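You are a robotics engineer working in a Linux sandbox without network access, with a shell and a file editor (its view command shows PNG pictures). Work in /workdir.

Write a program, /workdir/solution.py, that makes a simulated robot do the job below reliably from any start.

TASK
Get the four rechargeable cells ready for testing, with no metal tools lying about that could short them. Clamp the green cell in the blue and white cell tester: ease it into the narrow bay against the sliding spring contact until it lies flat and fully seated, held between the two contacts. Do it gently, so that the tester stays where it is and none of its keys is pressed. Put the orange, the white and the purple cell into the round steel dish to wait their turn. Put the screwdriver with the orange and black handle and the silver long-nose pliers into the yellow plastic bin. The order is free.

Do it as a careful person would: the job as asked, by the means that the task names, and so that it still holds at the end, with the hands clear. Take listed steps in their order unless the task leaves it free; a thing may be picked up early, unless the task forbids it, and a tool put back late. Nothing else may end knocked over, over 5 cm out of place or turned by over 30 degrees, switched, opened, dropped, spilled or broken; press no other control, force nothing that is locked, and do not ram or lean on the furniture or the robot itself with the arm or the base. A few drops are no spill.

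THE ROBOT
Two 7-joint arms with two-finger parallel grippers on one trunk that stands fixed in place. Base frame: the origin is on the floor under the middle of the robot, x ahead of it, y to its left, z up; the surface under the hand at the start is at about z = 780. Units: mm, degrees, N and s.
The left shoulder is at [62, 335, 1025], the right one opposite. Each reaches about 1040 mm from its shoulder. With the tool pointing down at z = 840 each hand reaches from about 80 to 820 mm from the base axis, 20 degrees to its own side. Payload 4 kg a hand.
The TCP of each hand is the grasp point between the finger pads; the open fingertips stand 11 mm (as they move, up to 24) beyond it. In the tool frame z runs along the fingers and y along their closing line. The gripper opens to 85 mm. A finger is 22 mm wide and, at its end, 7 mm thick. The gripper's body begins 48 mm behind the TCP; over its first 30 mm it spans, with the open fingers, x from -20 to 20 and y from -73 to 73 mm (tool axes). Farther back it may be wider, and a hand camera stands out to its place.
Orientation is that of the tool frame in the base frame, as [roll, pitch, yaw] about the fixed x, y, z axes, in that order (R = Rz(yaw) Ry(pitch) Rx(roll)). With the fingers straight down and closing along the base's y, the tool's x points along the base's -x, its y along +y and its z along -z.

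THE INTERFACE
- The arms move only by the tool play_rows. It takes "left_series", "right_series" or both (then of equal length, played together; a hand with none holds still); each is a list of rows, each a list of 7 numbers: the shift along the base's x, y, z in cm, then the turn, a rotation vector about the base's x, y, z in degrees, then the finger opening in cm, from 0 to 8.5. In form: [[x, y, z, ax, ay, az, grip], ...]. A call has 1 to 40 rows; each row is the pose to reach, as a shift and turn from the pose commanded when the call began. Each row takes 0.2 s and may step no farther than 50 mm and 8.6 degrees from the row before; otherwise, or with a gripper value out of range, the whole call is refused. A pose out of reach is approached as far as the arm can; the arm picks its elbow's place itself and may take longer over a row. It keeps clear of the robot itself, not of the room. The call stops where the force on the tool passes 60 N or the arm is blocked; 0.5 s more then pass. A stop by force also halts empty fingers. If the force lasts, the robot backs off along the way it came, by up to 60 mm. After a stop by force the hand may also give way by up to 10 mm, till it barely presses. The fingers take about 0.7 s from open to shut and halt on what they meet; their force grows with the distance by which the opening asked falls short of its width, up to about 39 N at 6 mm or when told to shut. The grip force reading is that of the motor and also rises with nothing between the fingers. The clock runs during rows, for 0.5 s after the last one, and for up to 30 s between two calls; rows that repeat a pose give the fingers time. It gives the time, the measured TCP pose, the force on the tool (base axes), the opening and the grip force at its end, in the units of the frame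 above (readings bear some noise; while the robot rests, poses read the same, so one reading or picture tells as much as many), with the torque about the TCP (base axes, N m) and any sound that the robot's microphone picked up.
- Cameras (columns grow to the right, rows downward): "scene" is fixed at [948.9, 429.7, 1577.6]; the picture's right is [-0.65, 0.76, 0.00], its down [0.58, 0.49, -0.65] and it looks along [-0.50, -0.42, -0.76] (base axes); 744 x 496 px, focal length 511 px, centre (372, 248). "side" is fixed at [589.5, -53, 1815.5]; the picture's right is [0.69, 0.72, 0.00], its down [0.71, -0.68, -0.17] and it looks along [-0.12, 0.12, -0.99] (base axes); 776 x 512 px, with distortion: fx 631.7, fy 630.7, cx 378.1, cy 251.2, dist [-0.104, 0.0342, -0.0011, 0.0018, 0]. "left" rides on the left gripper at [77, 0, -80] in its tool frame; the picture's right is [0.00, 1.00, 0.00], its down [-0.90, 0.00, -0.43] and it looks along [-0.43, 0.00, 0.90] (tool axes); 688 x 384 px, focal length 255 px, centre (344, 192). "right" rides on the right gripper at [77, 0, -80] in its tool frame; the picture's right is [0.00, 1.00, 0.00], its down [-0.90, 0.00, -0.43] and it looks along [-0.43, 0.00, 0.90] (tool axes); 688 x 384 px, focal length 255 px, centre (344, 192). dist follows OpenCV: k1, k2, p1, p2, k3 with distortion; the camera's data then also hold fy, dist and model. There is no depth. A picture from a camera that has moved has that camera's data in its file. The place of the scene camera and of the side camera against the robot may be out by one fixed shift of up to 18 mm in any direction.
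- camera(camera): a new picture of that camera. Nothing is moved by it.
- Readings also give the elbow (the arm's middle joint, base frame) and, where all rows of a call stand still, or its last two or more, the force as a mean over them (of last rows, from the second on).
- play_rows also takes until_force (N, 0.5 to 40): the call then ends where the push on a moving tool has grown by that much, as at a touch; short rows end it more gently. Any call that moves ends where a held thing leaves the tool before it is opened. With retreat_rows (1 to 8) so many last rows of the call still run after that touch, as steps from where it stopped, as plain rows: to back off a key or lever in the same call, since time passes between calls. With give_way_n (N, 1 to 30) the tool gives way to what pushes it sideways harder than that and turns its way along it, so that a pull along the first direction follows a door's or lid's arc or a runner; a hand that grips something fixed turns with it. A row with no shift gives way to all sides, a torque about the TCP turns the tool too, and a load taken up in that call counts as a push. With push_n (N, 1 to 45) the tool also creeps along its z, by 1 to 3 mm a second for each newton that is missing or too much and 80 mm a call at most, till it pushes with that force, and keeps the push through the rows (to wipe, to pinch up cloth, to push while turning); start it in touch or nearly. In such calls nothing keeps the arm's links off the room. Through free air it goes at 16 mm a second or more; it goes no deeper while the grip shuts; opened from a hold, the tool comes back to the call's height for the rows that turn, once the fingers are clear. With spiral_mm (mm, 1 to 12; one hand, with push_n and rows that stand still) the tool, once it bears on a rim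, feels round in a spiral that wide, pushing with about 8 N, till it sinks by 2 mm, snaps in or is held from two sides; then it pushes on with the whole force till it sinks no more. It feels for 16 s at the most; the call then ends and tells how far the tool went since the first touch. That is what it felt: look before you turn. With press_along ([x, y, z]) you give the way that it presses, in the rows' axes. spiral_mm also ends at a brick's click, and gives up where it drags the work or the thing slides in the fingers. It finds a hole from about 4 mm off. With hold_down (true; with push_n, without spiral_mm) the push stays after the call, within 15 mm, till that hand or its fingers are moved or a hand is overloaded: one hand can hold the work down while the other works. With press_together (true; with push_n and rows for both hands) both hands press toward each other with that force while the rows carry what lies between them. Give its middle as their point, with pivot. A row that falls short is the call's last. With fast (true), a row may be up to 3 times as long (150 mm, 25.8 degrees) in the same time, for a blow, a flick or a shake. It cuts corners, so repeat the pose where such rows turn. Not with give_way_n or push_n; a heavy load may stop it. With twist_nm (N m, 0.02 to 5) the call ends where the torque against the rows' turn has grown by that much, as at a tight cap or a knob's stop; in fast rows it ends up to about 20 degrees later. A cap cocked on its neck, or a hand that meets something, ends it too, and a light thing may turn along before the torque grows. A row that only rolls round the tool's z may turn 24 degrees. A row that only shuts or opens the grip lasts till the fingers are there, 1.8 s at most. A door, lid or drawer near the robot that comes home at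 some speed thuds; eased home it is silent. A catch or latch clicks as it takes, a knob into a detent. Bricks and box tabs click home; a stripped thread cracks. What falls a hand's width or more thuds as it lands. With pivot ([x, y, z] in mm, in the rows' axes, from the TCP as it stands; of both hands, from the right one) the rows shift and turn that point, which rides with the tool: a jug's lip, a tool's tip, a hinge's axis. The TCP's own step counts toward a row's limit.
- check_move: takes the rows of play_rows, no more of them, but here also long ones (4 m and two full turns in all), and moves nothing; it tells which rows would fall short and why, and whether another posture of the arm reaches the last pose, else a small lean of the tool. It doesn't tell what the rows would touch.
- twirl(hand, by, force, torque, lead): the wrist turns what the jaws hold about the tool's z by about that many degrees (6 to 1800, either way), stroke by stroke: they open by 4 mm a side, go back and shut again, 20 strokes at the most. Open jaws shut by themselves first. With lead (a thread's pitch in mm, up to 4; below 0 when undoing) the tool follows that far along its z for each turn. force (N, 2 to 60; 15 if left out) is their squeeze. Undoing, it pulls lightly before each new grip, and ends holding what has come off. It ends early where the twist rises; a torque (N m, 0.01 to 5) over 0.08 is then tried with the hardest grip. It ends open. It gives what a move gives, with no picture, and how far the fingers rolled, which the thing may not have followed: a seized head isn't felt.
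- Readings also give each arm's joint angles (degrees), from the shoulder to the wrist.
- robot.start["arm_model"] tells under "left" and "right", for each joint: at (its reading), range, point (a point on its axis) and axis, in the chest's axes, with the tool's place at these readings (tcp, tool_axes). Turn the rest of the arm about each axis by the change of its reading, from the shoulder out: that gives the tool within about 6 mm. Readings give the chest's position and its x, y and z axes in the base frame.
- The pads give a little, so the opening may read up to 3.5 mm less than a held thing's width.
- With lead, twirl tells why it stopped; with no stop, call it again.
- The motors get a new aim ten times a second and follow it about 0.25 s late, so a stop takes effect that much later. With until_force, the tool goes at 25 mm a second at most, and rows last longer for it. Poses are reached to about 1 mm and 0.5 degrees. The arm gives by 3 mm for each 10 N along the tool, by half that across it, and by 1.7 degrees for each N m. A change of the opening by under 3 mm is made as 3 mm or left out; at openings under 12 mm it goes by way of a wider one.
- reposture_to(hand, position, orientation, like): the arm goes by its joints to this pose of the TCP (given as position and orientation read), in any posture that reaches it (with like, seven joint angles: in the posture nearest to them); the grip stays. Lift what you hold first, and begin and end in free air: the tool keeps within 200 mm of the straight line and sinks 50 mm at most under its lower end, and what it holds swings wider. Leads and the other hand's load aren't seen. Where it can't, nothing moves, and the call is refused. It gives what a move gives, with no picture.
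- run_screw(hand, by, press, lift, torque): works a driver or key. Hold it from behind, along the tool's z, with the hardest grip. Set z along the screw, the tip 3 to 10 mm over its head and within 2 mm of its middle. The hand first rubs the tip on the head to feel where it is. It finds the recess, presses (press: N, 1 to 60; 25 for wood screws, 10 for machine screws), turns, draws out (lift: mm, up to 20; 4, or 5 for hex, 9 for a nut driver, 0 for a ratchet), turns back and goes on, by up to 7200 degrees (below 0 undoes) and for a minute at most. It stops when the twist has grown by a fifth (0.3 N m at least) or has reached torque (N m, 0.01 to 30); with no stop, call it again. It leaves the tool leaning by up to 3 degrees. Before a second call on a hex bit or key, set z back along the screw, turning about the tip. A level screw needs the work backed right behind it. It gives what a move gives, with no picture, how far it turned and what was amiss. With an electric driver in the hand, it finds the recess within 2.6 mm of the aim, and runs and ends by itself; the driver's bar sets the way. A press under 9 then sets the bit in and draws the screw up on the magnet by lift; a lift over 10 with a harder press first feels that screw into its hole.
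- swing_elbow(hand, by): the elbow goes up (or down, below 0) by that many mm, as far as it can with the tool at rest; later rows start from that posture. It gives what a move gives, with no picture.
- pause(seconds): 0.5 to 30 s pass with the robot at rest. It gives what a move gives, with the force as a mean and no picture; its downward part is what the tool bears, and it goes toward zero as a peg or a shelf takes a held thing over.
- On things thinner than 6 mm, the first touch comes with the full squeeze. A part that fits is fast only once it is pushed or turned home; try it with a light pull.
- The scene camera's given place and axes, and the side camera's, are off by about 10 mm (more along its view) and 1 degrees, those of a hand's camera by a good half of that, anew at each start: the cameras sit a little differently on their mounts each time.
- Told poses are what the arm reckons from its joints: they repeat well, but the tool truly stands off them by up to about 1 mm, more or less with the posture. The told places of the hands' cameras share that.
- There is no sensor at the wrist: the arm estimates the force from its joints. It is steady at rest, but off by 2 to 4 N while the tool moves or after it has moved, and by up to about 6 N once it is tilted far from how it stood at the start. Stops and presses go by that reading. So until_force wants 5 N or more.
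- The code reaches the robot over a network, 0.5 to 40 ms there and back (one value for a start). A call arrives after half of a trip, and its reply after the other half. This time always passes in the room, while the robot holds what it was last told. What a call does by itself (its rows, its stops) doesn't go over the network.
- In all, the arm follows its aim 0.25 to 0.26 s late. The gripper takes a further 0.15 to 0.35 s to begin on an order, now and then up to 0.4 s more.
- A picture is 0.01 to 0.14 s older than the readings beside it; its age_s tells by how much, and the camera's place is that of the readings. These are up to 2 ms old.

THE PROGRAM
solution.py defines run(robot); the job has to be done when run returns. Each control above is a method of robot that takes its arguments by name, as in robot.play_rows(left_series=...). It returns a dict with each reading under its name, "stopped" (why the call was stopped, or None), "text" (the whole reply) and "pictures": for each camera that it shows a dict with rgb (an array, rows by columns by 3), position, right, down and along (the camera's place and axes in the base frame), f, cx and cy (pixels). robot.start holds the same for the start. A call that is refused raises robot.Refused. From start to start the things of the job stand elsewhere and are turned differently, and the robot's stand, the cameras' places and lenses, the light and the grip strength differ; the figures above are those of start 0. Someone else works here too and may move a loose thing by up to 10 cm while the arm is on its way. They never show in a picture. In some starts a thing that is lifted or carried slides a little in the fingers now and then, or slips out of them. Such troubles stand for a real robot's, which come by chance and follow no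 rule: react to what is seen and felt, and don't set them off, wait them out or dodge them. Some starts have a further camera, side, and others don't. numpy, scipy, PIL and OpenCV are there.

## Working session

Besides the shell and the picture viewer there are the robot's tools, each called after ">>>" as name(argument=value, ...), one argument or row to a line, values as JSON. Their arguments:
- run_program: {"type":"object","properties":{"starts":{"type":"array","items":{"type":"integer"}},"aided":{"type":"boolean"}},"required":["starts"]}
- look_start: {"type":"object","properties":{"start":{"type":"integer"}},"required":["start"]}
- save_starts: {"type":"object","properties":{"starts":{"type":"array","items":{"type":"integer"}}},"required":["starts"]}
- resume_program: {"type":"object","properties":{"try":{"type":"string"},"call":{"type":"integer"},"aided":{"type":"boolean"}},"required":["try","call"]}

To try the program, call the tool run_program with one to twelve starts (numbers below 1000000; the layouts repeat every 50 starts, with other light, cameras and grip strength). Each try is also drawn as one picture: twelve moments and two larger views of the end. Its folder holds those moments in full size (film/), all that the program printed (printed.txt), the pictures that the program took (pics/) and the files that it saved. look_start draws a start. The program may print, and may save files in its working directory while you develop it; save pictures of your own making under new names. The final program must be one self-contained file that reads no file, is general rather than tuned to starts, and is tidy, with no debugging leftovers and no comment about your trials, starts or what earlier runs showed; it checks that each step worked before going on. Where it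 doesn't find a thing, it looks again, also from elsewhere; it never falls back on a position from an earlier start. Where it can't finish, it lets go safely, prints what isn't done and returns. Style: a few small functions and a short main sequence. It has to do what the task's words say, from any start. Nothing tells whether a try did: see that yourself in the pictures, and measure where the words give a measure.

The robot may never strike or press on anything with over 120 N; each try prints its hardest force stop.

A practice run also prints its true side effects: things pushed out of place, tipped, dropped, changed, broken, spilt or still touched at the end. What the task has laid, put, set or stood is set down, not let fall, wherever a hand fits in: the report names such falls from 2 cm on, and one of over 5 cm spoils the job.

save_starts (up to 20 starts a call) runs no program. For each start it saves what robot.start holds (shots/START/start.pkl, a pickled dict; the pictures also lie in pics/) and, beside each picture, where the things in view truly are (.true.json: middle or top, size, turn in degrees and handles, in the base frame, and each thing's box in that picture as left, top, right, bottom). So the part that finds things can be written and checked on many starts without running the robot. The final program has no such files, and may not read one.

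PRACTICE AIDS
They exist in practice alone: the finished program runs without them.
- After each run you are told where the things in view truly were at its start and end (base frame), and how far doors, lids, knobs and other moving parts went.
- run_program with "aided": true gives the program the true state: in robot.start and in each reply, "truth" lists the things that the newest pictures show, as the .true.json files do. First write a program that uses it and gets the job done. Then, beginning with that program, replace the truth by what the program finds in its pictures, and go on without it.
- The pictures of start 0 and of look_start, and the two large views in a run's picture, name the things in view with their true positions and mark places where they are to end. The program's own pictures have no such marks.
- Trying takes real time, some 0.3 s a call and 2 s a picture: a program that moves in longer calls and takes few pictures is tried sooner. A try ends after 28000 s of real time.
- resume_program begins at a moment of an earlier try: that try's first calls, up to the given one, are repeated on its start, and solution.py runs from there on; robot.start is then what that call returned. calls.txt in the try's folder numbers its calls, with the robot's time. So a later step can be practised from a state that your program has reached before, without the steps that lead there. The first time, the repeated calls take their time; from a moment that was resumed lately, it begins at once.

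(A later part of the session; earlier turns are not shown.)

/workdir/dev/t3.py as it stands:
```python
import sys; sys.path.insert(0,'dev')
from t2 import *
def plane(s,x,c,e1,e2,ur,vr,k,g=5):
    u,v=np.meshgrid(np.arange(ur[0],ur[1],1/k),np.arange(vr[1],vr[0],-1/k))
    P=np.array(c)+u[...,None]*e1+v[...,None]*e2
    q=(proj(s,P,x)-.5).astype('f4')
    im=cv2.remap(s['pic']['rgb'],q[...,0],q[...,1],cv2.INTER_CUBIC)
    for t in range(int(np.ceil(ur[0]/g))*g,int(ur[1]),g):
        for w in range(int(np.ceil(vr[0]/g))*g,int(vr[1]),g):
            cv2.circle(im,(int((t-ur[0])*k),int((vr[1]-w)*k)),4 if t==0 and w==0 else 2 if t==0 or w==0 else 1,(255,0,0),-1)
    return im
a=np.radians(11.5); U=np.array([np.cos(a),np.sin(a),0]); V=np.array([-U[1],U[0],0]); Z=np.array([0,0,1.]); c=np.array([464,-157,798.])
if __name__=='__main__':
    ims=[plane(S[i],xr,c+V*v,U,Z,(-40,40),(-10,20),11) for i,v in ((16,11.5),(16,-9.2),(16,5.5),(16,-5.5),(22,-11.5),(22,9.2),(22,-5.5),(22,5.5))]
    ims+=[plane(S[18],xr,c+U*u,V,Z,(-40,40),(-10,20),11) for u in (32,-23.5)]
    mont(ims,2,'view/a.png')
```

```bash
cd /workdir; ls; ls dev runs view; cat dev/lib0.py; cat dev/t5.py; cat dev/summ.py
```

```text
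dev
pics
runs
shots
solution.py
start0
view
dev:
ba.py
lib0.py
mont.py
summ.py
t1.py
t2.py
t3.py
t4.py
t5.py

runs:
003_start0
004_start8
005_start8
006_start8
007_start8
008_start8
009_start8

view:
a.jpg
a.png
b.jpg
b.png
m0.jpg
m1.jpg
import numpy as np, pickle
from scipy.spatial.transform import Rotation as Rot
DOWN = np.diag([-1., 1., -1.])
def Rz(d): return Rot.from_euler('z', d, degrees=True).as_matrix()
def Ry(d): return Rot.from_euler('y', d, degrees=True).as_matrix()
def Rx(d): return Rot.from_euler('x', d, degrees=True).as_matrix()
SHOTS = []
class Arm:
    def __init__(s, robot, side):
        s.robot, s.side = robot, side
        s.take(robot.start); s.sync(); s.grip = 85.
    def take(s, r):
        s.r = r
        s.p = np.array(r[s.side+'_position'], float)
        s.R = Rot.from_euler('xyz', r[s.side+'_orientation'], degrees=True).as_matrix()
        s.gap = r[s.side+'_finger_gap']; s.F = np.array(r[s.side+'_force'], float)
    def sync(s): s.cp, s.cR = s.p.copy(), s.R.copy()
    def go(s, p=None, R=None, grip=None, step=40., turn=8., hold=0, **kw):
        p = s.cp if p is None else np.array(p, float); R = s.cR if R is None else R
        if grip is not None: s.grip = grip
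        d = p - s.cp; w = Rot.from_matrix(R @ s.cR.T).as_rotvec(degrees=True)
        n = int(max(1, np.ceil(np.linalg.norm(d)/step), np.ceil(np.linalg.norm(w)/turn)))
        n = min(n, 40-hold)
        rows = [[*(d*k/n/10), *(w*k/n), s.grip/10] for k in list(range(1, n+1)) + [n]*hold]
        r = s.robot.play_rows(**{s.side+'_series': [[float(v) for v in x] for x in rows]}, **kw)
        s.take(r)
        if r['stopped'] or 'out of reach' in r['text']:
            s.sync(); print('!!', r['stopped'], [l for l in r['text'].split('\n') if 'reach' in l])
        else: s.cp, s.cR = p, R
        return r
    def jump(s, p, R):
        try:
            r = s.robot.reposture_to(hand=s.side, position=[float(v) for v in p], orientation=[float(v) for v in Rot.from_matrix(R).as_euler('xyz', degrees=True)])
        except s.robot.Refused as e:
            print('refused', e); return False
        s.take(r); s.sync(); return True
    def look(s, tag=''):
        r = s.robot.camera(camera=s.side)
        SHOTS.append(dict(pic=r['pictures'][s.side], p=s.p.copy(), R=s.R.copy(), side=s.side, gap=s.gap, tag=tag, truth=r.get('truth'), all={k: v for k, v in s.r.items() if k != 'pictures'}))
        return r
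    def aim(s, target, dist, yaw, pitch):
        R = Rz(yaw) @ Ry(-pitch) @ DOWN
        along = R @ [-.43, 0, .903]
        return np.array(target) - along*dist - R @ [77, 0, -80], R
    def hop(s, p, R):
        sg = 1 if s.side == 'left' else -1
        w = np.array(p) - R[:, 2]*310
        az = np.degrees(np.arctan2(w[1] - sg*335, w[0] - 62)); yaw = np.degrees(np.arctan2(-R[1, 0], -R[0, 0]))
        j7 = np.clip((sg*(az - yaw)) % 360 - 180, -155, 155)
        r = s.robot.reposture_to(hand=s.side, position=[float(v) for v in p], orientation=[float(v) for v in Rot.from_matrix(R).as_euler('xyz', degrees=True)], like=[float(-sg*az), 30, 0, 80, 0, 70, float(j7)])
        s.take(r); s.cp, s.cR = np.array(p, float), R
        print('hop', r['time_s'], s.p - p, r[s.side+'_joint angles'], j7)
def tru(r, *names):
    return {t['name']: (t.get('centre'), t.get('yaw'), t.get('tilt'), t.get('now'), t.get('foot_top_z')) for t in r['truth'] if any(n in t['name'] for n in names)}
import sys; sys.path.insert(0,'dev')
from t3 import *
def tip(gap): return np.sqrt(57.5**2 - (gap/2 - 5.5)**2) - 33
def hand(gap):
    y, z = gap/2, tip(gap)
    q = np.arccos((y - 5.5)/57.5) - .99
    knuckle = (30.6 + 31.7*np.cos(q), -84 + 31.7*np.sin(q))
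    links = [((x, y+3.5, z-3.5), (x, y+3.5, z-36), 3.5) for x in (-7.5, 0, 7.5)]
    links += [((x, y+8, z-26), (x, y+9, z-42), 6) for x in (-7, 7)]
    links += [((x, y+8, z-44), (x, 13, -78), 7) for x in (-13, 13)]
    links += [((0, y+8, z-42), (0, y+25.5, z-51), 7), ((0, y+25.5, z-51), (0, *knuckle), 6.5), ((0, *knuckle), (0, 30, -84), 6.5),
              ((0, 15, -85), (0, 15, -110), 24), ((0, 0, -140), (0, 0, -300), 40), ((82, 5, -113), (40, 5, -135), 18), ((-44, 5, -108), (-44, 5, -128), 15), ((60, 0, -165), (60, 30, -165), 24)]
    balls = np.vstack([np.linspace((*a, r), (*b, r), 2 + int(np.linalg.norm(np.subtract(a, b))/r)) for a, b, r in links])
    return np.vstack([balls, balls*[1, -1, 1, 1]])
ims=[]
for i in (24,25,26,27):
    s=S[i]; a=s['all']; p=np.array(a['right_position']); R=Rot.from_euler('xyz',a['right_orientation'],degrees=True).as_matrix()
    e=R[:,0] if i==24 else R[:,1]
    im=plane(s,xl,p,e,-R[:,2],(-110,110),(-35,200),2.2,10)
    im=np.clip((im/255.)**.5*255,0,255).astype('u1')
    B=hand(a['right_finger_gap']); print(len(B),a['right_finger_gap'])
    for b in B:
        cv2.circle(im,(int((b[0 if i==24 else 1]+110)*2.2),int((200+b[2])*2.2)),int(b[3]*2.2),(0,255,0),1)
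    ims.append(im)
mont(ims,4,'view/a.png')
S6=pickle.load(open('runs/006_start8/shots.pkl','rb')); ims=[]
for s in (S6[0],S6[1],S6[5]):
    im=np.clip((s['pic']['rgb']/255.)**.5*255,0,255).astype('u1'); B=hand(s['gap']); B=B[B[:,2]>-70]; P=B[:,:3]@s['R'].T+s['p']; uv=proj(s,P,xr); c,A=cam(s,xr)
    for q,r,d in zip(uv,B[:,3],(P-c)@A[:,2]): cv2.circle(im,tuple(map(int,q)),int(r*255/d),(0,255,0),1)
    ims.append(im)
mont(ims,3,'view/b.png')
import os
for k in range(0,35,4):
    st=pickle.load(open(f'shots/{k}/start.pkl','rb'))
    for h in ('left','right'):
        p=st['pictures'][h]; print(k,h,p['f'],p['cx'],p['cy'],p['rgb'].shape,np.round(p['position']-st[h+'_position'],1),end=' | ')
    print()
import json,glob,os,pickle,sys
import numpy as np
def truth(s):
    T={}
    for f in glob.glob(f'/workdir/shots/{s}/pics/*.true.json'):
        for t in json.load(open(f))['things']:
            T[t['name']]=t
    return T
if __name__=='__main__':
  names=set()
  for s in sorted(map(int,os.listdir('/workdir/shots'))):
    T=truth(s); st=pickle.load(open(f'/workdir/shots/{s}/start.pkl','rb'))
    print('---',s,list(st['pictures']),st['left_position'],st['right_position'],st['pictures']['scene']['position'],st['chest position'])
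    names|=set(T)
    o=[]
    for n in ['green rechargeable cell','orange rechargeable cell','white rechargeable cell','purple rechargeable cell','cell tester bay','steel parts dish','hardware bin','cross screwdriver','long-nose pliers']:
        t=T.get(n)
        o.append(f"{n.split()[0]}:{[int(v) for v in t.get('centre',t.get('top'))]}/{t['yaw']:.0f}" if t else n+' NONE')
    print('  '.join(o))
  print(names)
```

```bash
cd /workdir; cat solution.py; cat dev/ba.py; cat dev/t2.py; cat dev/mont.py; cat shots/0/pics/*scene.true.json | head -150
```

```text
import numpy as np, pickle
from scipy.spatial.transform import Rotation as Rot
DOWN = np.diag([-1., 1., -1.])
def Rz(d): return Rot.from_euler('z', d, degrees=True).as_matrix()
def Ry(d): return Rot.from_euler('y', d, degrees=True).as_matrix()
def Rx(d): return Rot.from_euler('x', d, degrees=True).as_matrix()
SHOTS = []
class Arm:
    def __init__(s, robot, side):
        s.robot, s.side = robot, side
        s.take(robot.start); s.sync(); s.grip = 85.
    def take(s, r):
        s.r = r
        s.p = np.array(r[s.side+'_position'], float)
        s.R = Rot.from_euler('xyz', r[s.side+'_orientation'], degrees=True).as_matrix()
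        s.gap = r[s.side+'_finger_gap']; s.F = np.array(r[s.side+'_force'], float)
    def sync(s): s.cp, s.cR = s.p.copy(), s.R.copy()
    def go(s, p=None, R=None, grip=None, step=40., turn=8., hold=0, **kw):
        p = s.cp if p is None else np.array(p, float); R = s.cR if R is None else R
        if grip is not None: s.grip = grip
        d = p - s.cp; w = Rot.from_matrix(R @ s.cR.T).as_rotvec(degrees=True)
        n = int(max(1, np.ceil(np.linalg.norm(d)/step), np.ceil(np.linalg.norm(w)/turn)))
        n = min(n, 40-hold)
        rows = [[*(d*k/n/10), *(w*k/n), s.grip/10] for k in list(range(1, n+1)) + [n]*hold]
        r = s.robot.play_rows(**{s.side+'_series': [[float(v) for v in x] for x in rows]}, **kw)
        s.take(r)
        if r['stopped'] or 'out of reach' in r['text']:
            s.sync(); print('!!', r['stopped'], [l for l in r['text'].split('\n') if 'reach' in l])
        else: s.cp, s.cR = p, R
        return r
    def jump(s, p, R):
        try:
            r = s.robot.reposture_to(hand=s.side, position=[float(v) for v in p], orientation=[float(v) for v in Rot.from_matrix(R).as_euler('xyz', degrees=True)])
        except s.robot.Refused as e:
            print('refused', e); return False
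        s.take(r); s.sync(); return True
    def look(s, tag=''):
        r = s.robot.camera(camera=s.side)
        SHOTS.append(dict(pic=r['pictures'][s.side], p=s.p.copy(), R=s.R.copy(), side=s.side, gap=s.gap, tag=tag, truth=r.get('truth'), all={k: v for k, v in s.r.items() if k != 'pictures'}))
        return r
    def aim(s, target, dist, yaw, pitch):
        R = Rz(yaw) @ Ry(-pitch) @ DOWN
        along = R @ [-.43, 0, .903]
        return np.array(target) - along*dist - R @ [77, 0, -80], R
    def hop(s, p, R):
        sg = 1 if s.side == 'left' else -1
        w = np.array(p) - R[:, 2]*310
        az = np.degrees(np.arctan2(w[1] - sg*335, w[0] - 62)); yaw = np.degrees(np.arctan2(-R[1, 0], -R[0, 0]))
        j7 = np.clip((sg*(az - yaw)) % 360 - 180, -155, 155)
        r = s.robot.reposture_to(hand=s.side, position=[float(v) for v in p], orientation=[float(v) for v in Rot.from_matrix(R).as_euler('xyz', degrees=True)], like=[float(-sg*az), 30, 0, 80, 0, 70, float(j7)])
        s.take(r); s.cp, s.cR = np.array(p, float), R
        print('hop', r['time_s'], s.p - p, r[s.side+'_joint angles'], j7)
def tru(r, *names):
    return {t['name']: (t.get('centre'), t.get('yaw'), t.get('tilt'), t.get('now'), t.get('foot_top_z')) for t in r['truth'] if any(n in t['name'] for n in names)}
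def run(robot):
    A = Arm(robot, 'right')
    bay = np.array([466, -156.5, 798.])
    R0 = Rz(11.5-180) @ DOWN
    U, V = Rz(11.5)[:, 0], Rz(11.5)[:, 1]
    def show():
        r = A.look(); print([t for t in r['truth'] if 'green' in t['name'] or 'spring' in t['name']])
    def views():
        for d, yaw, pitch in [(130, -78, 30), (125, -78, -15), (125, -168, -20)]:
            p, R = A.aim(bay + [0, 0, 7] - U*10, d, yaw, pitch); p[2] = max(p[2], 840); A.go(p, R); show()
    views()
    for u in (-12, 14):
        A.go(bay + U*u + [0, 0, 50], R0, grip=0, hold=3)
        for z in (38, 36, 34):
            A.go(bay + U*u + [0, 0, z], step=3, hold=3); print(A.p - bay, A.F); 
        A.go(bay + U*u + [0, 0, 60]); A.go(grip=85); views()
    pickle.dump(SHOTS, open('shots.pkl', 'wb'))
import cv2,numpy as np,pickle,itertools,time
from scipy.spatial.transform import Rotation as Rot
from scipy.optimize import least_squares
def cam(s,x):
    p=s['pic']; A=np.array([p['right'],p['down'],p['along']]).T
    u,_,vt=np.linalg.svd(A); A=u@vt
    return p['position']+A@x[:3], A@Rot.from_rotvec(x[3:6],degrees=True).as_matrix()
def rays(s,uv,x):
    c,A=cam(s,x); p=s['pic']; f=p['f']*(1+(x[6] if len(x)>6 else 0)/100)
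    o=x[7:9] if len(x)>7 else np.zeros(2)
    d=np.c_[(uv-[p['cx'],p['cy']]-o)/f,np.ones(len(uv))]@A.T
    return c,d/np.linalg.norm(d,axis=1)[:,None]
def proj(s,P,x):
    c,A=cam(s,x); p=s['pic']; q=(np.asarray(P)-c)@A
    return q[...,:2]/q[...,2:]*p['f']+[p['cx'],p['cy']]
def feats(s):
    g=cv2.cvtColor(s['pic']['rgb'],cv2.COLOR_RGB2GRAY)
    m=np.full(g.shape,255,np.uint8); m[230:,:275]=0; m[230:,415:]=0
    k,d=cv2.SIFT_create(1500,contrastThreshold=.02,enable_precise_upscale=True).detectAndCompute(g,m)
    return np.array([a.pt for a in k])+.5,d
def resid(S,M,x):
    out=[]
    for i,j,a,b in M:
        c1,d1=rays(S[i],a,x); c2,d2=rays(S[j],b,x)
        t=c2-c1; n1=np.cross(t,d1); n2=np.cross(t,d2)
        out.append((n1*d2).sum(1)/np.sqrt((n1**2).sum(1)+(n2**2).sum(1))*255)
    return np.concatenate(out)
def calibrate(S,n=6,verbose=True):
    F=[feats(s) for s in S]; M=[]
    for i,j in itertools.combinations(range(len(S)),2):
        if np.linalg.norm(S[i]['pic']['position']-S[j]['pic']['position'])<20: continue
        m=[a for a,b in cv2.BFMatcher().knnMatch(F[i][1],F[j][1],k=2) if a.distance<.7*b.distance]
        if len(m)<8: continue
        a=F[i][0][[k.queryIdx for k in m]]; b=F[j][0][[k.trainIdx for k in m]]
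        ok=abs(resid(S,[(i,j,a,b)],np.zeros(6)))<20
        if ok.sum()>5: M.append((i,j,a[ok],b[ok]))
    x=np.zeros(n)
    for sc in (3,1,.4):
        r=least_squares(lambda x:resid(S,M,x),x,loss='cauchy',f_scale=sc); x=r.x
    e=resid(S,M,x)
    if verbose: print(len(e),'med',np.median(abs(e)).round(3),x.round(2),'sd',(np.sqrt(np.diag(np.linalg.inv(r.jac.T@r.jac)))*.3).round(2))
    return x
def tri(obs):
    A=np.zeros((3,3));b=np.zeros(3)
    for c,d in obs:
        P=np.eye(3)-np.outer(d,d);A+=P;b+=P@c
    X=np.linalg.solve(A,b)
    return X,[np.linalg.norm(np.cross(X-c,d)) for c,d in obs]
if __name__=='__main__':
    S=pickle.load(open('runs/005_start8/shots.pkl','rb'))
    for s in S[:3]+S[12:15]:
        print(s['R'].T@(s['pic']['position']-s['p']),s['R'].T@s['pic']['along'],s['R'].T@s['pic']['right'],s['pic']['f'],s['pic']['age_s'])
    for g in (S[:12],S[12:24],S[12:24:2],S[13:24:2],S[0:12:2],S[1:12:2]):
        calibrate(g); calibrate(g,7);calibrate(g,9)
import sys; sys.path.insert(0,'dev')
from ba import *
from mont import mont
S=pickle.load(open('runs/005_start8/shots.pkl','rb'))
xr=np.array([-0.32,4.55,-7.14,-0.1,-0.11,-0.37]); xl=np.array([-5.72,1.79,-1.56,-0.45,-0.36,0.2])
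def ortho(s,x,c,yaw,ur,vr,k):
    u,v=np.meshgrid(np.arange(ur[0],ur[1],1/k),np.arange(vr[1],vr[0],-1/k))
    a=np.radians(yaw)
    P=np.dstack([c[0]+u*np.cos(a)-v*np.sin(a),c[1]+u*np.sin(a)+v*np.cos(a),u*0+c[2]])
    q=(proj(s,P,x)-.5).astype('f4')
    im=cv2.remap(s['pic']['rgb'],q[...,0],q[...,1],cv2.INTER_CUBIC)
    for t in range(int(np.ceil(ur[0]/10))*10,int(ur[1]),10):
        for w in range(int(np.ceil(vr[0]/10))*10,int(vr[1]),10):
            cv2.circle(im,(int((t-ur[0])*k),int((vr[1]-w)*k)),3 if t==0 and w==0 else 1,(255,0,0),-1)
    return im
if __name__=='__main__':
    mont([ortho(S[i],xr,[464,-157,798],11.5,(-50,130),(-60,30),5) for i in (12,13,14,19,20,23)],2,'view/a.png')
import cv2,numpy as np,pickle,sys
def mont(ims,cols,out,labels=None):
    ims=[i.copy() for i in ims]
    for k,i in enumerate(ims): cv2.putText(i,str(labels[k] if labels else k),(5,20),0,.6,(255,0,0),2)
    while len(ims)%cols: ims.append(ims[0]*0)
    cv2.imwrite(out,np.vstack([np.hstack(ims[i:i+cols]) for i in range(0,len(ims),cols)])[...,::-1])
if __name__=='__main__':
    S=pickle.load(open(sys.argv[1],'rb')); a,b=int(sys.argv[2]),int(sys.argv[3])
    idx=list(range(len(S)))[a:b]
    mont([S[i]['pic']['rgb'] for i in idx],int(sys.argv[4]) if len(sys.argv)>4 else 3,'/workdir/view/a.jpg',idx)
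{"time_s": 0.0, "things": [{"name": "green rechargeable cell", "centre": [380.0, 10.0, 787.0], "size": [14.0, 50.0, 14.0], "yaw": -90.0, "tilt": 0, "foot_top_z": [780.0, 794.0], "box": [380, 235, 399, 254]}, {"name": "cell tester bay", "top": [514.0, -157.0, 798.0], "size": [18.0, 53.0], "yaw": -78.0}, {"name": "orange rechargeable cell", "centre": [356.0, -67.0, 787.0], "size": [14.0, 50.0, 14.0], "yaw": 0.0, "tilt": 0, "foot_top_z": [780.0, 794.0], "box": [357, 214, 378, 229]}, {"name": "steel parts dish", "centre": [647.0, 172.0, 801.0], "size": [150.0, 146.0, 42.0], "yaw": 175.0, "tilt": 0, "foot_top_z": [780.0, 822.0], "box": [324, 333, 417, 419]}, {"name": "white rechargeable cell", "centre": [671.0, -81.0, 787.0], "size": [14.0, 50.0, 14.0], "yaw": 107.0, "tilt": 0, "foot_top_z": [780.0, 794.0], "box": [245, 301, 265, 326]}, {"name": "purple rechargeable cell", "centre": [462.0, -57.0, 787.0], "size": [14.0, 50.0, 14.0], "yaw": -99.0, "tilt": 0, "foot_top_z": [780.0, 794.0], "box": [328, 244, 351, 261]}, {"name": "cross screwdriver", "centre": [555.0, 51.0, 795.0], "size": [204.0, 34.0, 31.0], "yaw": -3.0, "tilt": 0, "foot_top_z": [780.0, 811.0], "handles": [[499.0, 54.0, 795.0]], "box": [310, 279, 370, 346]}, {"name": "hardware bin", "centre": [435.0, 165.0, 842.0], "size": [150.0, 235.0, 125.0], "yaw": -90.0, "tilt": 0, "foot_top_z": [780.0, 905.0], "handles": [[321.0, 165.0, 845.0]], "box": [369, 205, 515, 363]}, {"name": "long-nose pliers", "centre": [820.0, 162.0, 783.0], "size": [60.0, 143.0, 7.0], "yaw": -26.0, "tilt": 0, "foot_top_z": [780.0, 787.0], "box": [260, 428, 329, 496]}, {"name": "mains fan rotor", "centre": [373.0, -253.0, 800.0], "moves": "turns", "axis": [0.0, 0.0, 1.0], "pivot": [373.0, -253.0, 789.0], "now": -0.0, "shut_open": [0.0, 360.0], "box":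 [286, 174, 313, 192]}, {"name": "inlet wire", "centre": [414.0, -293.0, 817.0], "corners": [[424.0, -269.0, 820.0], [421.0, -267.0, 818.0], [385.0, -307.0, 817.0], [425.0, -322.0, 805.0]], "top_z": 823.0, "box": [261, 172, 279, 188]}, {"name": "earth wire", "centre": [425.0, -283.0, 806.0], "corners": [[453.0, -281.0, 796.0], [453.0, -281.0, 796.0], [395.0, -294.0, 811.0], [395.0, -294.0, 811.0]], "top_z": 811.0}, {"name": "shielding bag with spare parts", "centre": [456.0, -180.0, 786.0], "size": [63.0, 50.0, 12.0], "yaw": -90.0, "tilt": 0, "foot_top_z": [780.0, 792.0], "box": [283, 216, 311, 235]}, {"name": "black mains panel", "centre": [367.0, -257.0, 799.0], "size": [160.0, 132.0, 38.0], "yaw": -90.0, "tilt": 0, "foot_top_z": [780.0, 818.0], "box": [263, 169, 341, 217]}, {"name": "tester off button", "centre": [508.0, -179.0, 800.0], "moves": "slides", "axis": [0.0, 0.0, -1.0], "now": -0.0, "shut_open": [0.0, 2.0]}, {"name": "brown live wire", "centre": [412.0, -296.0, 806.0], "corners": [[427.0, -284.0, 796.0], [427.0, -284.0, 796.0], [395.0, -308.0, 811.0], [395.0, -308.0, 811.0]], "top_z": 811.0}]}
```

```bash
cd /workdir; python3 dev/summ.py | cut -c1-330; python3 dev/mont.py runs/005_start8/shots.pkl 0 12 3
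```

```text
--- 0 ['scene', 'right', 'left', 'side'] [344.5, 151.1, 1170.4] [353.0, -129.5, 1153.7] [ 948.9  429.7 1577.6] [0.1, -0.1, 1024.8]
green:[380, 10, 787]/-90  orange:[356, -67, 787]/0  white:[671, -81, 787]/107  purple:[462, -57, 787]/-99  cell:[514, -157, 798]/-78  steel:[647, 172, 801]/175  hardware:[435, 165, 842]/-90  cross:[555, 51, 795]/-3  long-nose:[820, 162, 783]/-26
--- 1 ['scene', 'right', 'left', 'side'] [336.7, 167.9, 1219.5] [355.3, -126.5, 1193.3] [ 700.3 -535.8 1553.9] [-0.1, -0.1, 1024.7]
green:[359, 25, 787]/89  orange:[321, -81, 787]/17  white:[621, -87, 787]/-95  purple:[420, -60, 787]/-90  cell:[464, -157, 798]/-78  steel:[614, 184, 801]/3  hardware:[385, 165, 842]/-90  cross:[528, 18, 795]/-23  long-nose:[763, 154, 783]/10
--- 2 ['scene', 'right', 'left', 'side'] [353.4, 129.5, 1174.2] [389.1, -244.8, 1142.3] [ 349.9 -709.9 1452.1] [-0.1, 0.0, 1024.8]
green:[270, -26, 787]/-86  orange:[274, -137, 787]/-173  white:[612, -138, 787]/-119  purple:[391, -101, 787]/99  cell:[414, -207, 798]/-78  steel:[552, 91, 801]/-169  hardware:[335, 115, 842]/-90  cross:[518, -33, 795]/3  long-nose:[705, 70, 783]/16
--- 3 ['scene', 'right', 'left', 'side'] [435.0, 147.3, 1126.2] [419.3, -188.2, 1144.9] [ 924.  -386.6 1505.7] [0.2, 0.2, 1024.9]
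green:[322, -60, 787]/115  orange:[287, -126, 787]/176  white:[668, -159, 787]/98  purple:[420, -110, 787]/-90  cell:[464, -207, 798]/-78  steel:[582, 98, 801]/163  hardware:[334, 123, 842]/-91  cross:[535, -44, 795]/-174  long-nose:[760, 40, 783]/0
--- 4 ['scene', 'right', 'left', 'side'] [350.4, 137.1, 1161.3] [394.2, -237.1, 1155.5] [ 928.6 -163.8 1567.8] [-0.1, 0.1, 1024.7]
green:[260, -38, 787]/-138  orange:[291, -122, 787]/71  white:[575, -159, 787]/-147  purple:[370, -110, 787]/-90  cell:[414, -207, 798]/-78  steel:[578, 127, 801]/7  hardware:[335, 115, 842]/-90  cross:[519, -56, 795]/-10  long-nose:[710, 40, 783]/0
--- 5 ['scene', 'right', 'left', 'side'] [357.4, 118.0, 1185.6] [407.1, -214.1, 1096.1] [ 932.2  313.7 1498.1] [0.0, -0.0, 1024.9]
green:[292, -41, 787]/19  orange:[288, -129, 787]/34  white:[580, -145, 787]/-95  purple:[359, -103, 787]/140  cell:[414, -207, 798]/-78  steel:[570, 110, 801]/-90  hardware:[335, 115, 842]/-90  cross:[541, -55, 795]/170  long-nose:[705, 81, 783]/-180
--- 6 ['scene', 'right', 'left', 'side'] [385.2, 250.1, 1183.8] [428.0, -167.4, 1151.6] [ 929.3   63.4 1638.8] [-0.1, 0.2, 1024.7]
green:[297, 14, 787]/140  orange:[322, -50, 787]/179  white:[600, -50, 787]/-90  purple:[370, -10, 787]/-90  cell:[414, -107, 798]/-78  steel:[509, 209, 801]/-166  hardware:[310, 199, 842]/-7  cross:[475, 39, 795]/-3  long-nose:[733, 89, 783]/170
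--- 7 ['scene', 'right', 'left', 'side'] [447.5, 308.7, 1138.6] [367.6, -79.8, 1189.3] [ 625.  -586.7 1526.2] [-0.0, 0.1, 1024.7]
green:[340, 20, 787]/156  orange:[344, -49, 787]/-10  white:[653, -36, 787]/34  purple:[420, -10, 787]/-90  cell:[464, -107, 798]/-78  steel:[613, 231, 801]/96  hardware:[374, 202, 842]/105  cross:[614, 28, 795]/-177  long-nose:[831, 228, 783]/-74
--- 8 ['scene', 'right', 'left', 'side'] [420.6, 185.7, 1155.2] [358.4, -115.0, 1159.5] [ 904.8  358.4 1594.4] [0.2, -0.0, 1024.9]
green:[320, -29, 787]/-156  orange:[310, -80, 787]/-90  white:[661, -93, 787]/129  purple:[436, -53, 787]/-96  cell:[464, -157, 798]/-78  steel:[612, 168, 801]/10  hardware:[385, 165, 842]/-90  cross:[580, 10, 795]/-10  long-nose:[768, 114, 783]/160
--- 9 ['scene', 'right', 'left', 'side'] [430.9, 160.2, 1129.1] [418.8, -189.5, 1133.0] [ 896.7  454.2 1562.2] [-0.1, 0.1, 1024.8]
green:[280, -70, 787]/146  orange:[244, -126, 787]/75  white:[578, -134, 787]/-146  purple:[370, -101, 787]/91  cell:[414, -207, 798]/-78  steel:[554, 137, 801]/6  hardware:[335, 115, 842]/-90  cross:[497, -30, 795]/-180  long-nose:[776, 156, 783]/80
--- 10 ['scene', 'right', 'left', 'side'] [337.9, 165.3, 1188.1] [416.1, -195.8, 1123.8] [ 948.6  -57.6 1643.7] [0.1, 0.1, 1024.8]
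green:[317, -34, 787]/155  orange:[340, -96, 787]/-138  white:[646, -113, 787]/76  purple:[446, -59, 787]/-19  cell:[464, -157, 798]/-78  steel:[620, 160, 801]/-90  hardware:[383, 175, 842]/87  cross:[580, 10, 795]/-10  long-nose:[770, 31, 783]/180
--- 11 ['scene', 'right', 'left', 'side'] [425.3, 174.5, 1149.8] [331.6, -178.1, 1201.1] [ 864.9 -274.4 1731. ] [-0.0, -0.2, 1024.8]
green:[263, -72, 787]/7  orange:[242, -138, 787]/51  white:[600, -150, 787]/-90  purple:[425, -108, 787]/117  cell:[414, -207, 798]/-78  steel:[570, 110, 801]/-90  hardware:[335, 115, 842]/-90  cross:[492, -6, 795]/2  long-nose:[765, 166, 783]/-78
--- 12 ['scene', 'right', 'left', 'side'] [334.1, 173.1, 1182.8] [416.6, -194.3, 1117.8] [ 951.8   80.3 1633.2] [-0.1, 0.1, 1024.7]
green:[336, -25, 787]/-58  orange:[349, -79, 787]/127  white:[666, -94, 787]/95  purple:[413, -55, 787]/-80  cell:[464, -157, 798]/-78  steel:[600, 116, 801]/-1  hardware:[355, 137, 842]/71  cross:[588, -31, 795]/-8  long-nose:[755, 187, 783]/-177
--- 13 ['scene', 'right', 'left', 'side'] [330.7, 179.5, 1190.1] [423.4, -179.3, 1148.4] [ 839.1 -516.8 1518. ] [-0.1, -0.0, 1024.8]
green:[376, 28, 787]/-139  orange:[346, -85, 787]/-109  white:[700, -100, 787]/-90  purple:[508, -47, 787]/-177  cell:[514, -157, 798]/-78  steel:[670, 160, 801]/-90  hardware:[435, 165, 842]/-90  cross:[615, 30, 795]/177  long-nose:[810, 174, 783]/9
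--- 14 ['scene', 'right', 'left', 'side'] [350.1, 136.8, 1169.0] [409.6, -208.0, 1165.1] [ 703.1 -640.4 1492.9] [-0.1, 0.1, 1024.9]
green:[322, -75, 787]/-123  orange:[292, -132, 787]/142  white:[631, -135, 787]/8  purple:[420, -110, 787]/-90  cell:[464, -207, 798]/-78  steel:[620, 110, 801]/-90  hardware:[385, 115, 842]/-90  cross:[606, -41, 795]/22  long-nose:[792, 80, 783]/174
--- 15 ['scene', 'right', 'left', 'side'] [325.9, 188.6, 1194.7] [354.3, -125.2, 1168.8] [ 899.2  339.8 1631.2] [0.2, 0.1, 1024.8]
green:[312, 17, 787]/-115  orange:[338, -42, 787]/-53  white:[646, -40, 787]/8  purple:[420, -10, 787]/-90  cell:[464, -107, 798]/-78  steel:[620, 210, 801]/-90  hardware:[367, 216, 842]/-104  cross:[580, 60, 795]/-10  long-nose:[760, 140, 783]/0
--- 16 ['scene', 'right', 'left', 'side'] [426.8, 171.1, 1121.9] [342.4, -156.2, 1200.4] [ 679.3 -636.8 1408.7] [-0.1, 0.1, 1024.8]
green:[267, 20, 787]/140  orange:[285, -75, 787]/176  white:[611, -99, 787]/-165  purple:[389, -69, 787]/126  cell:[414, -157, 798]/-78  steel:[562, 169, 801]/-39  hardware:[305, 166, 842]/-74  cross:[530, 10, 795]/-10  long-nose:[734, 71, 783]/10
--- 17 ['scene', 'right', 'left', 'side'] [398.4, 229.6, 1158.7] [352.1, -132.7, 1171.0] [ 912.6 -457.5 1370.8] [-0.1, 0.2, 1024.8]
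green:[365, 59, 787]/65  orange:[336, -37, 787]/141  white:[630, -40, 787]/-21  purple:[420, -10, 787]/-90  cell:[464, -107, 798]/-78  steel:[620, 210, 801]/-90  hardware:[385, 215, 842]/-90  cross:[530, 38, 795]/2  long-nose:[760, 140, 783]/0
--- 18 ['scene', 'right', 'left', 'side'] [348.5, 139.2, 1180.2] [327.2, -185.3, 1219.4] [ 763.8 -454.9 1711.1] [-0.2, -0.1, 1024.7]
green:[267, -27, 787]/80  orange:[287, -112, 787]/-150  white:[600, -150, 787]/-90  purple:[353, -94, 787]/7  cell:[414, -207, 798]/-78  steel:[545, 124, 801]/47  hardware:[300, 115, 842]/-95  cross:[541, -77, 795]/-20  long-nose:[792, 155, 783]/69
--- 19 ['scene', 'right', 'left', 'side'] [408.8, 211.4, 1139.5] [362.7, -101.9, 1145.6] [ 913.6  266.3 1576.1] [-0.1, 0.0, 1024.8]
green:[296, 24, 787]/-175  orange:[260, -30, 787]/-90  white:[604, -65, 787]/114  purple:[370, -10, 787]/-90  cell:[414, -107, 798]/-78  steel:[570, 210, 801]/-90  hardware:[335, 215, 842]/-90  cross:[530, 60, 795]/-10  long-nose:[714, 191, 783]/-171
--- 20 ['scene', 'right', 'left', 'side'] [347.6, 144.9, 1189.2] [423.9, -178.3, 1133.9] [ 709.3  493.8 1555.3] [-0.0, -0.1, 1024.8]
green:[260, -29, 787]/1  orange:[257, -149, 787]/-91  white:[583, -159, 787]/-109  purple:[423, -109, 787]/55  cell:[414, -207, 798]/-78  steel:[570, 110, 801]/-90  hardware:[335, 115, 842]/-90  cross:[541, -9, 795]/-173  long-nose:[710, 40, 783]/0
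--- 21 ['scene', 'right', 'left', 'side'] [390.6, 243.1, 1157.7] [358.0, -116.4, 1181.1] [ 961.  -304.  1534.7] [-0.0, 0.0, 1024.9]
green:[380, 60, 787]/-90  orange:[343, -12, 787]/-27  white:[700, -50, 787]/-90  purple:[470, -10, 787]/-90  cell:[514, -107, 798]/-78  steel:[651, 213, 801]/99  hardware:[411, 189, 842]/92  cross:[630, 60, 795]/-10  long-nose:[810, 140, 783]/0
--- 22 ['scene', 'right', 'left', 'side'] [333.3, 175.6, 1204.3] [428.9, -167.5, 1150.1] [ 948.7 -177.1 1645.5] [0.0, 0.1, 1024.8]
green:[320, -47, 787]/90  orange:[310, -80, 787]/-90  white:[651, -114, 787]/77  purple:[437, -71, 787]/-151  cell:[464, -157, 798]/-78  steel:[620, 160, 801]/-90  hardware:[385, 165, 842]/-90  cross:[491, -2, 795]/4  long-nose:[776, 104, 783]/-164
--- 23 ['scene', 'right', 'left', 'side'] [402.2, 223.1, 1147.2] [346.2, -147.4, 1166.3] [ 937.4 -413.5 1443. ] [0.1, -0.1, 1024.8]
green:[330, 10, 787]/-90  orange:[297, -65, 787]/-163  white:[650, -100, 787]/-90  purple:[414, -43, 787]/-69  cell:[464, -157, 798]/-78  steel:[630, 180, 801]/78  hardware:[388, 157, 842]/72  cross:[564, -35, 795]/-7  long-nose:[762, 140, 783]/-3
--- 24 ['scene', 'right', 'left', 'side'] [383.1, 254.9, 1145.9] [444.4, -119.2, 1118.9] [ 469.3 -619.3 1463. ] [0.0, -0.1, 1024.8]
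green:[311, 74, 787]/99  orange:[324, -34, 787]/-71  white:[652, -35, 787]/158  purple:[420, -10, 787]/-90  cell:[464, -107, 798]/-78  steel:[598, 204, 801]/-91  hardware:[347, 232, 842]/93  cross:[512, 78, 795]/174  long-nose:[805, 228, 783]/-97
--- 25 ['scene', 'right', 'left', 'side'] [410.8, 207.0, 1120.4] [349.6, -139.7, 1165.6] [ 839.1  368.8 1648.7] [-0.2, 0.3, 1024.8]
green:[313, -6, 787]/-36  orange:[302, -90, 787]/-99  white:[599, -81, 787]/68  purple:[424, -66, 787]/60  cell:[414, -157, 798]/-78  steel:[570, 160, 801]/-90  hardware:[335, 165, 842]/-90  cross:[530, 10, 795]/-10  long-nose:[743, 171, 783]/98
--- 26 ['scene', 'right', 'left', 'side'] [343.2, 153.4, 1166.4] [337.0, -167.3, 1199.5] [ 953.8  518.5 1481.3] [0.2, -0.1, 1025.0]
green:[316, -11, 787]/-35  orange:[325, -71, 787]/-78  white:[654, -85, 787]/166  purple:[444, -62, 787]/-123  cell:[464, -157, 798]/-78  steel:[628, 147, 801]/2  hardware:[385, 165, 842]/-90  cross:[557, 21, 795]/-9  long-nose:[754, 13, 783]/80
--- 27 ['scene', 'right', 'left', 'side'] [359.3, 110.4, 1181.0] [417.2, -194.9, 1132.0] [ 747.5  498.3 1531.2] [-0.1, -0.1, 1024.8]
green:[293, -68, 787]/-179  orange:[315, -144, 787]/-99  white:[575, -139, 787]/-174  purple:[397, -117, 787]/152  cell:[414, -207, 798]/-78  steel:[570, 110, 801]/-90  hardware:[335, 115, 842]/-90  cross:[554, -25, 795]/-172  long-nose:[714, 2, 783]/-12
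--- 28 ['scene', 'right', 'left', 'side'] [449.1, 98.9, 1096.4] [423.6, -178.4, 1139.8] [ 881.1  332.  1615.3] [-0.0, 0.1, 1024.7]
green:[367, -58, 787]/20  orange:[373, -151, 787]/177  white:[685, -162, 787]/28  purple:[515, -112, 787]/-132  cell:[514, -207, 798]/-78  steel:[670, 110, 801]/-90  hardware:[434, 96, 842]/-84  cross:[691, -29, 795]/2  long-nose:[830, 89, 783]/-13
--- 29 ['scene', 'right', 'left', 'side'] [354.4, 128.2, 1196.5] [406.9, -214.2, 1174.2] [ 977.   433.5 1616.8] [0.1, -0.1, 1024.7]
green:[314, -76, 787]/-91  orange:[297, -128, 787]/53  white:[650, -150, 787]/-90  purple:[405, -109, 787]/-171  cell:[464, -207, 798]/-78  steel:[628, 111, 801]/92  hardware:[358, 119, 842]/88  cross:[495, -16, 795]/175  long-nose:[846, 148, 783]/89
--- 30 ['scene', 'right', 'left', 'side'] [449.6, 95.2, 1096.1] [399.7, -226.8, 1180.7] [ 788.1 -549.2 1543.6] [-0.0, 0.1, 1024.9]
green:[320, -65, 787]/109  orange:[334, -125, 787]/124  white:[650, -150, 787]/-90  purple:[461, -121, 787]/-156  cell:[464, -207, 798]/-78  steel:[620, 110, 801]/-90  hardware:[410, 89, 842]/-92  cross:[614, -65, 795]/27  long-nose:[777, 103, 783]/167
--- 31 ['scene', 'right', 'left', 'side'] [346.6, 145.8, 1210.0] [416.5, -194.3, 1137.0] [ 881.6 -438.8 1582.6] [-0.0, -0.1, 1025.1]
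green:[323, -61, 787]/47  orange:[359, -147, 787]/-115  white:[577, -135, 787]/95  purple:[420, -110, 787]/-90  cell:[464, -207, 798]/-78  steel:[620, 110, 801]/-90  hardware:[385, 115, 842]/-90  cross:[580, -40, 795]/-10  long-nose:[770, 17, 783]/168
--- 32 ['scene', 'right', 'left', 'side'] [342.1, 156.3, 1170.3] [351.9, -132.6, 1197.2] [ 889.2  555.9 1507.6] [0.0, 0.0, 1024.7]
green:[330, 60, 787]/-90  orange:[310, -30, 787]/-90  white:[638, -56, 787]/-11  purple:[440, -2, 787]/5  cell:[464, -107, 798]/-78  steel:[620, 225, 801]/162  hardware:[385, 215, 842]/-90  cross:[561, 74, 795]/-170  long-nose:[760, 140, 783]/0
--- 33 ['scene', 'right', 'left', 'side'] [345.9, 147.6, 1186.3] [421.3, -184.5, 1117.8] [ 572.2 -695.8 1382.9] [-0.1, -0.1, 1024.8]
green:[325, 19, 787]/-79  orange:[308, -50, 787]/-70  white:[638, -32, 787]/152  purple:[480, -14, 787]/-91  cell:[464, -107, 798]/-78  steel:[623, 176, 801]/-11  hardware:[364, 165, 842]/95  cross:[563, 46, 795]/178  long-nose:[786, 81, 783]/179
--- 34 ['scene', 'right', 'left', 'side'] [330.1, 180.4, 1196.8] [348.2, -143.6, 1194.9] [ 297.6  661.4 1593.8] [-0.0, 0.0, 1024.9]
green:[324, 48, 787]/-42  orange:[299, -28, 787]/-1  white:[650, -50, 787]/-90  purple:[408, -10, 787]/-41  cell:[464, -107, 798]/-78  steel:[625, 175, 801]/-4  hardware:[351, 216, 842]/72  cross:[562, 34, 795]/19  long-nose:[760, 140, 783]/0
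{'black barrel plug', 'steel parts dish', 'inlet wire', 'tester spring contact', 'blue and white cell tester', 'brown live wire', 'tester off button', 'shielding bag with spare parts', 'hardware bin', 'white rechargeable cell', 'mains fan rotor', 'cell tester bay', 'tester test button', 'green rechargeable cell', 'orange recharg
```

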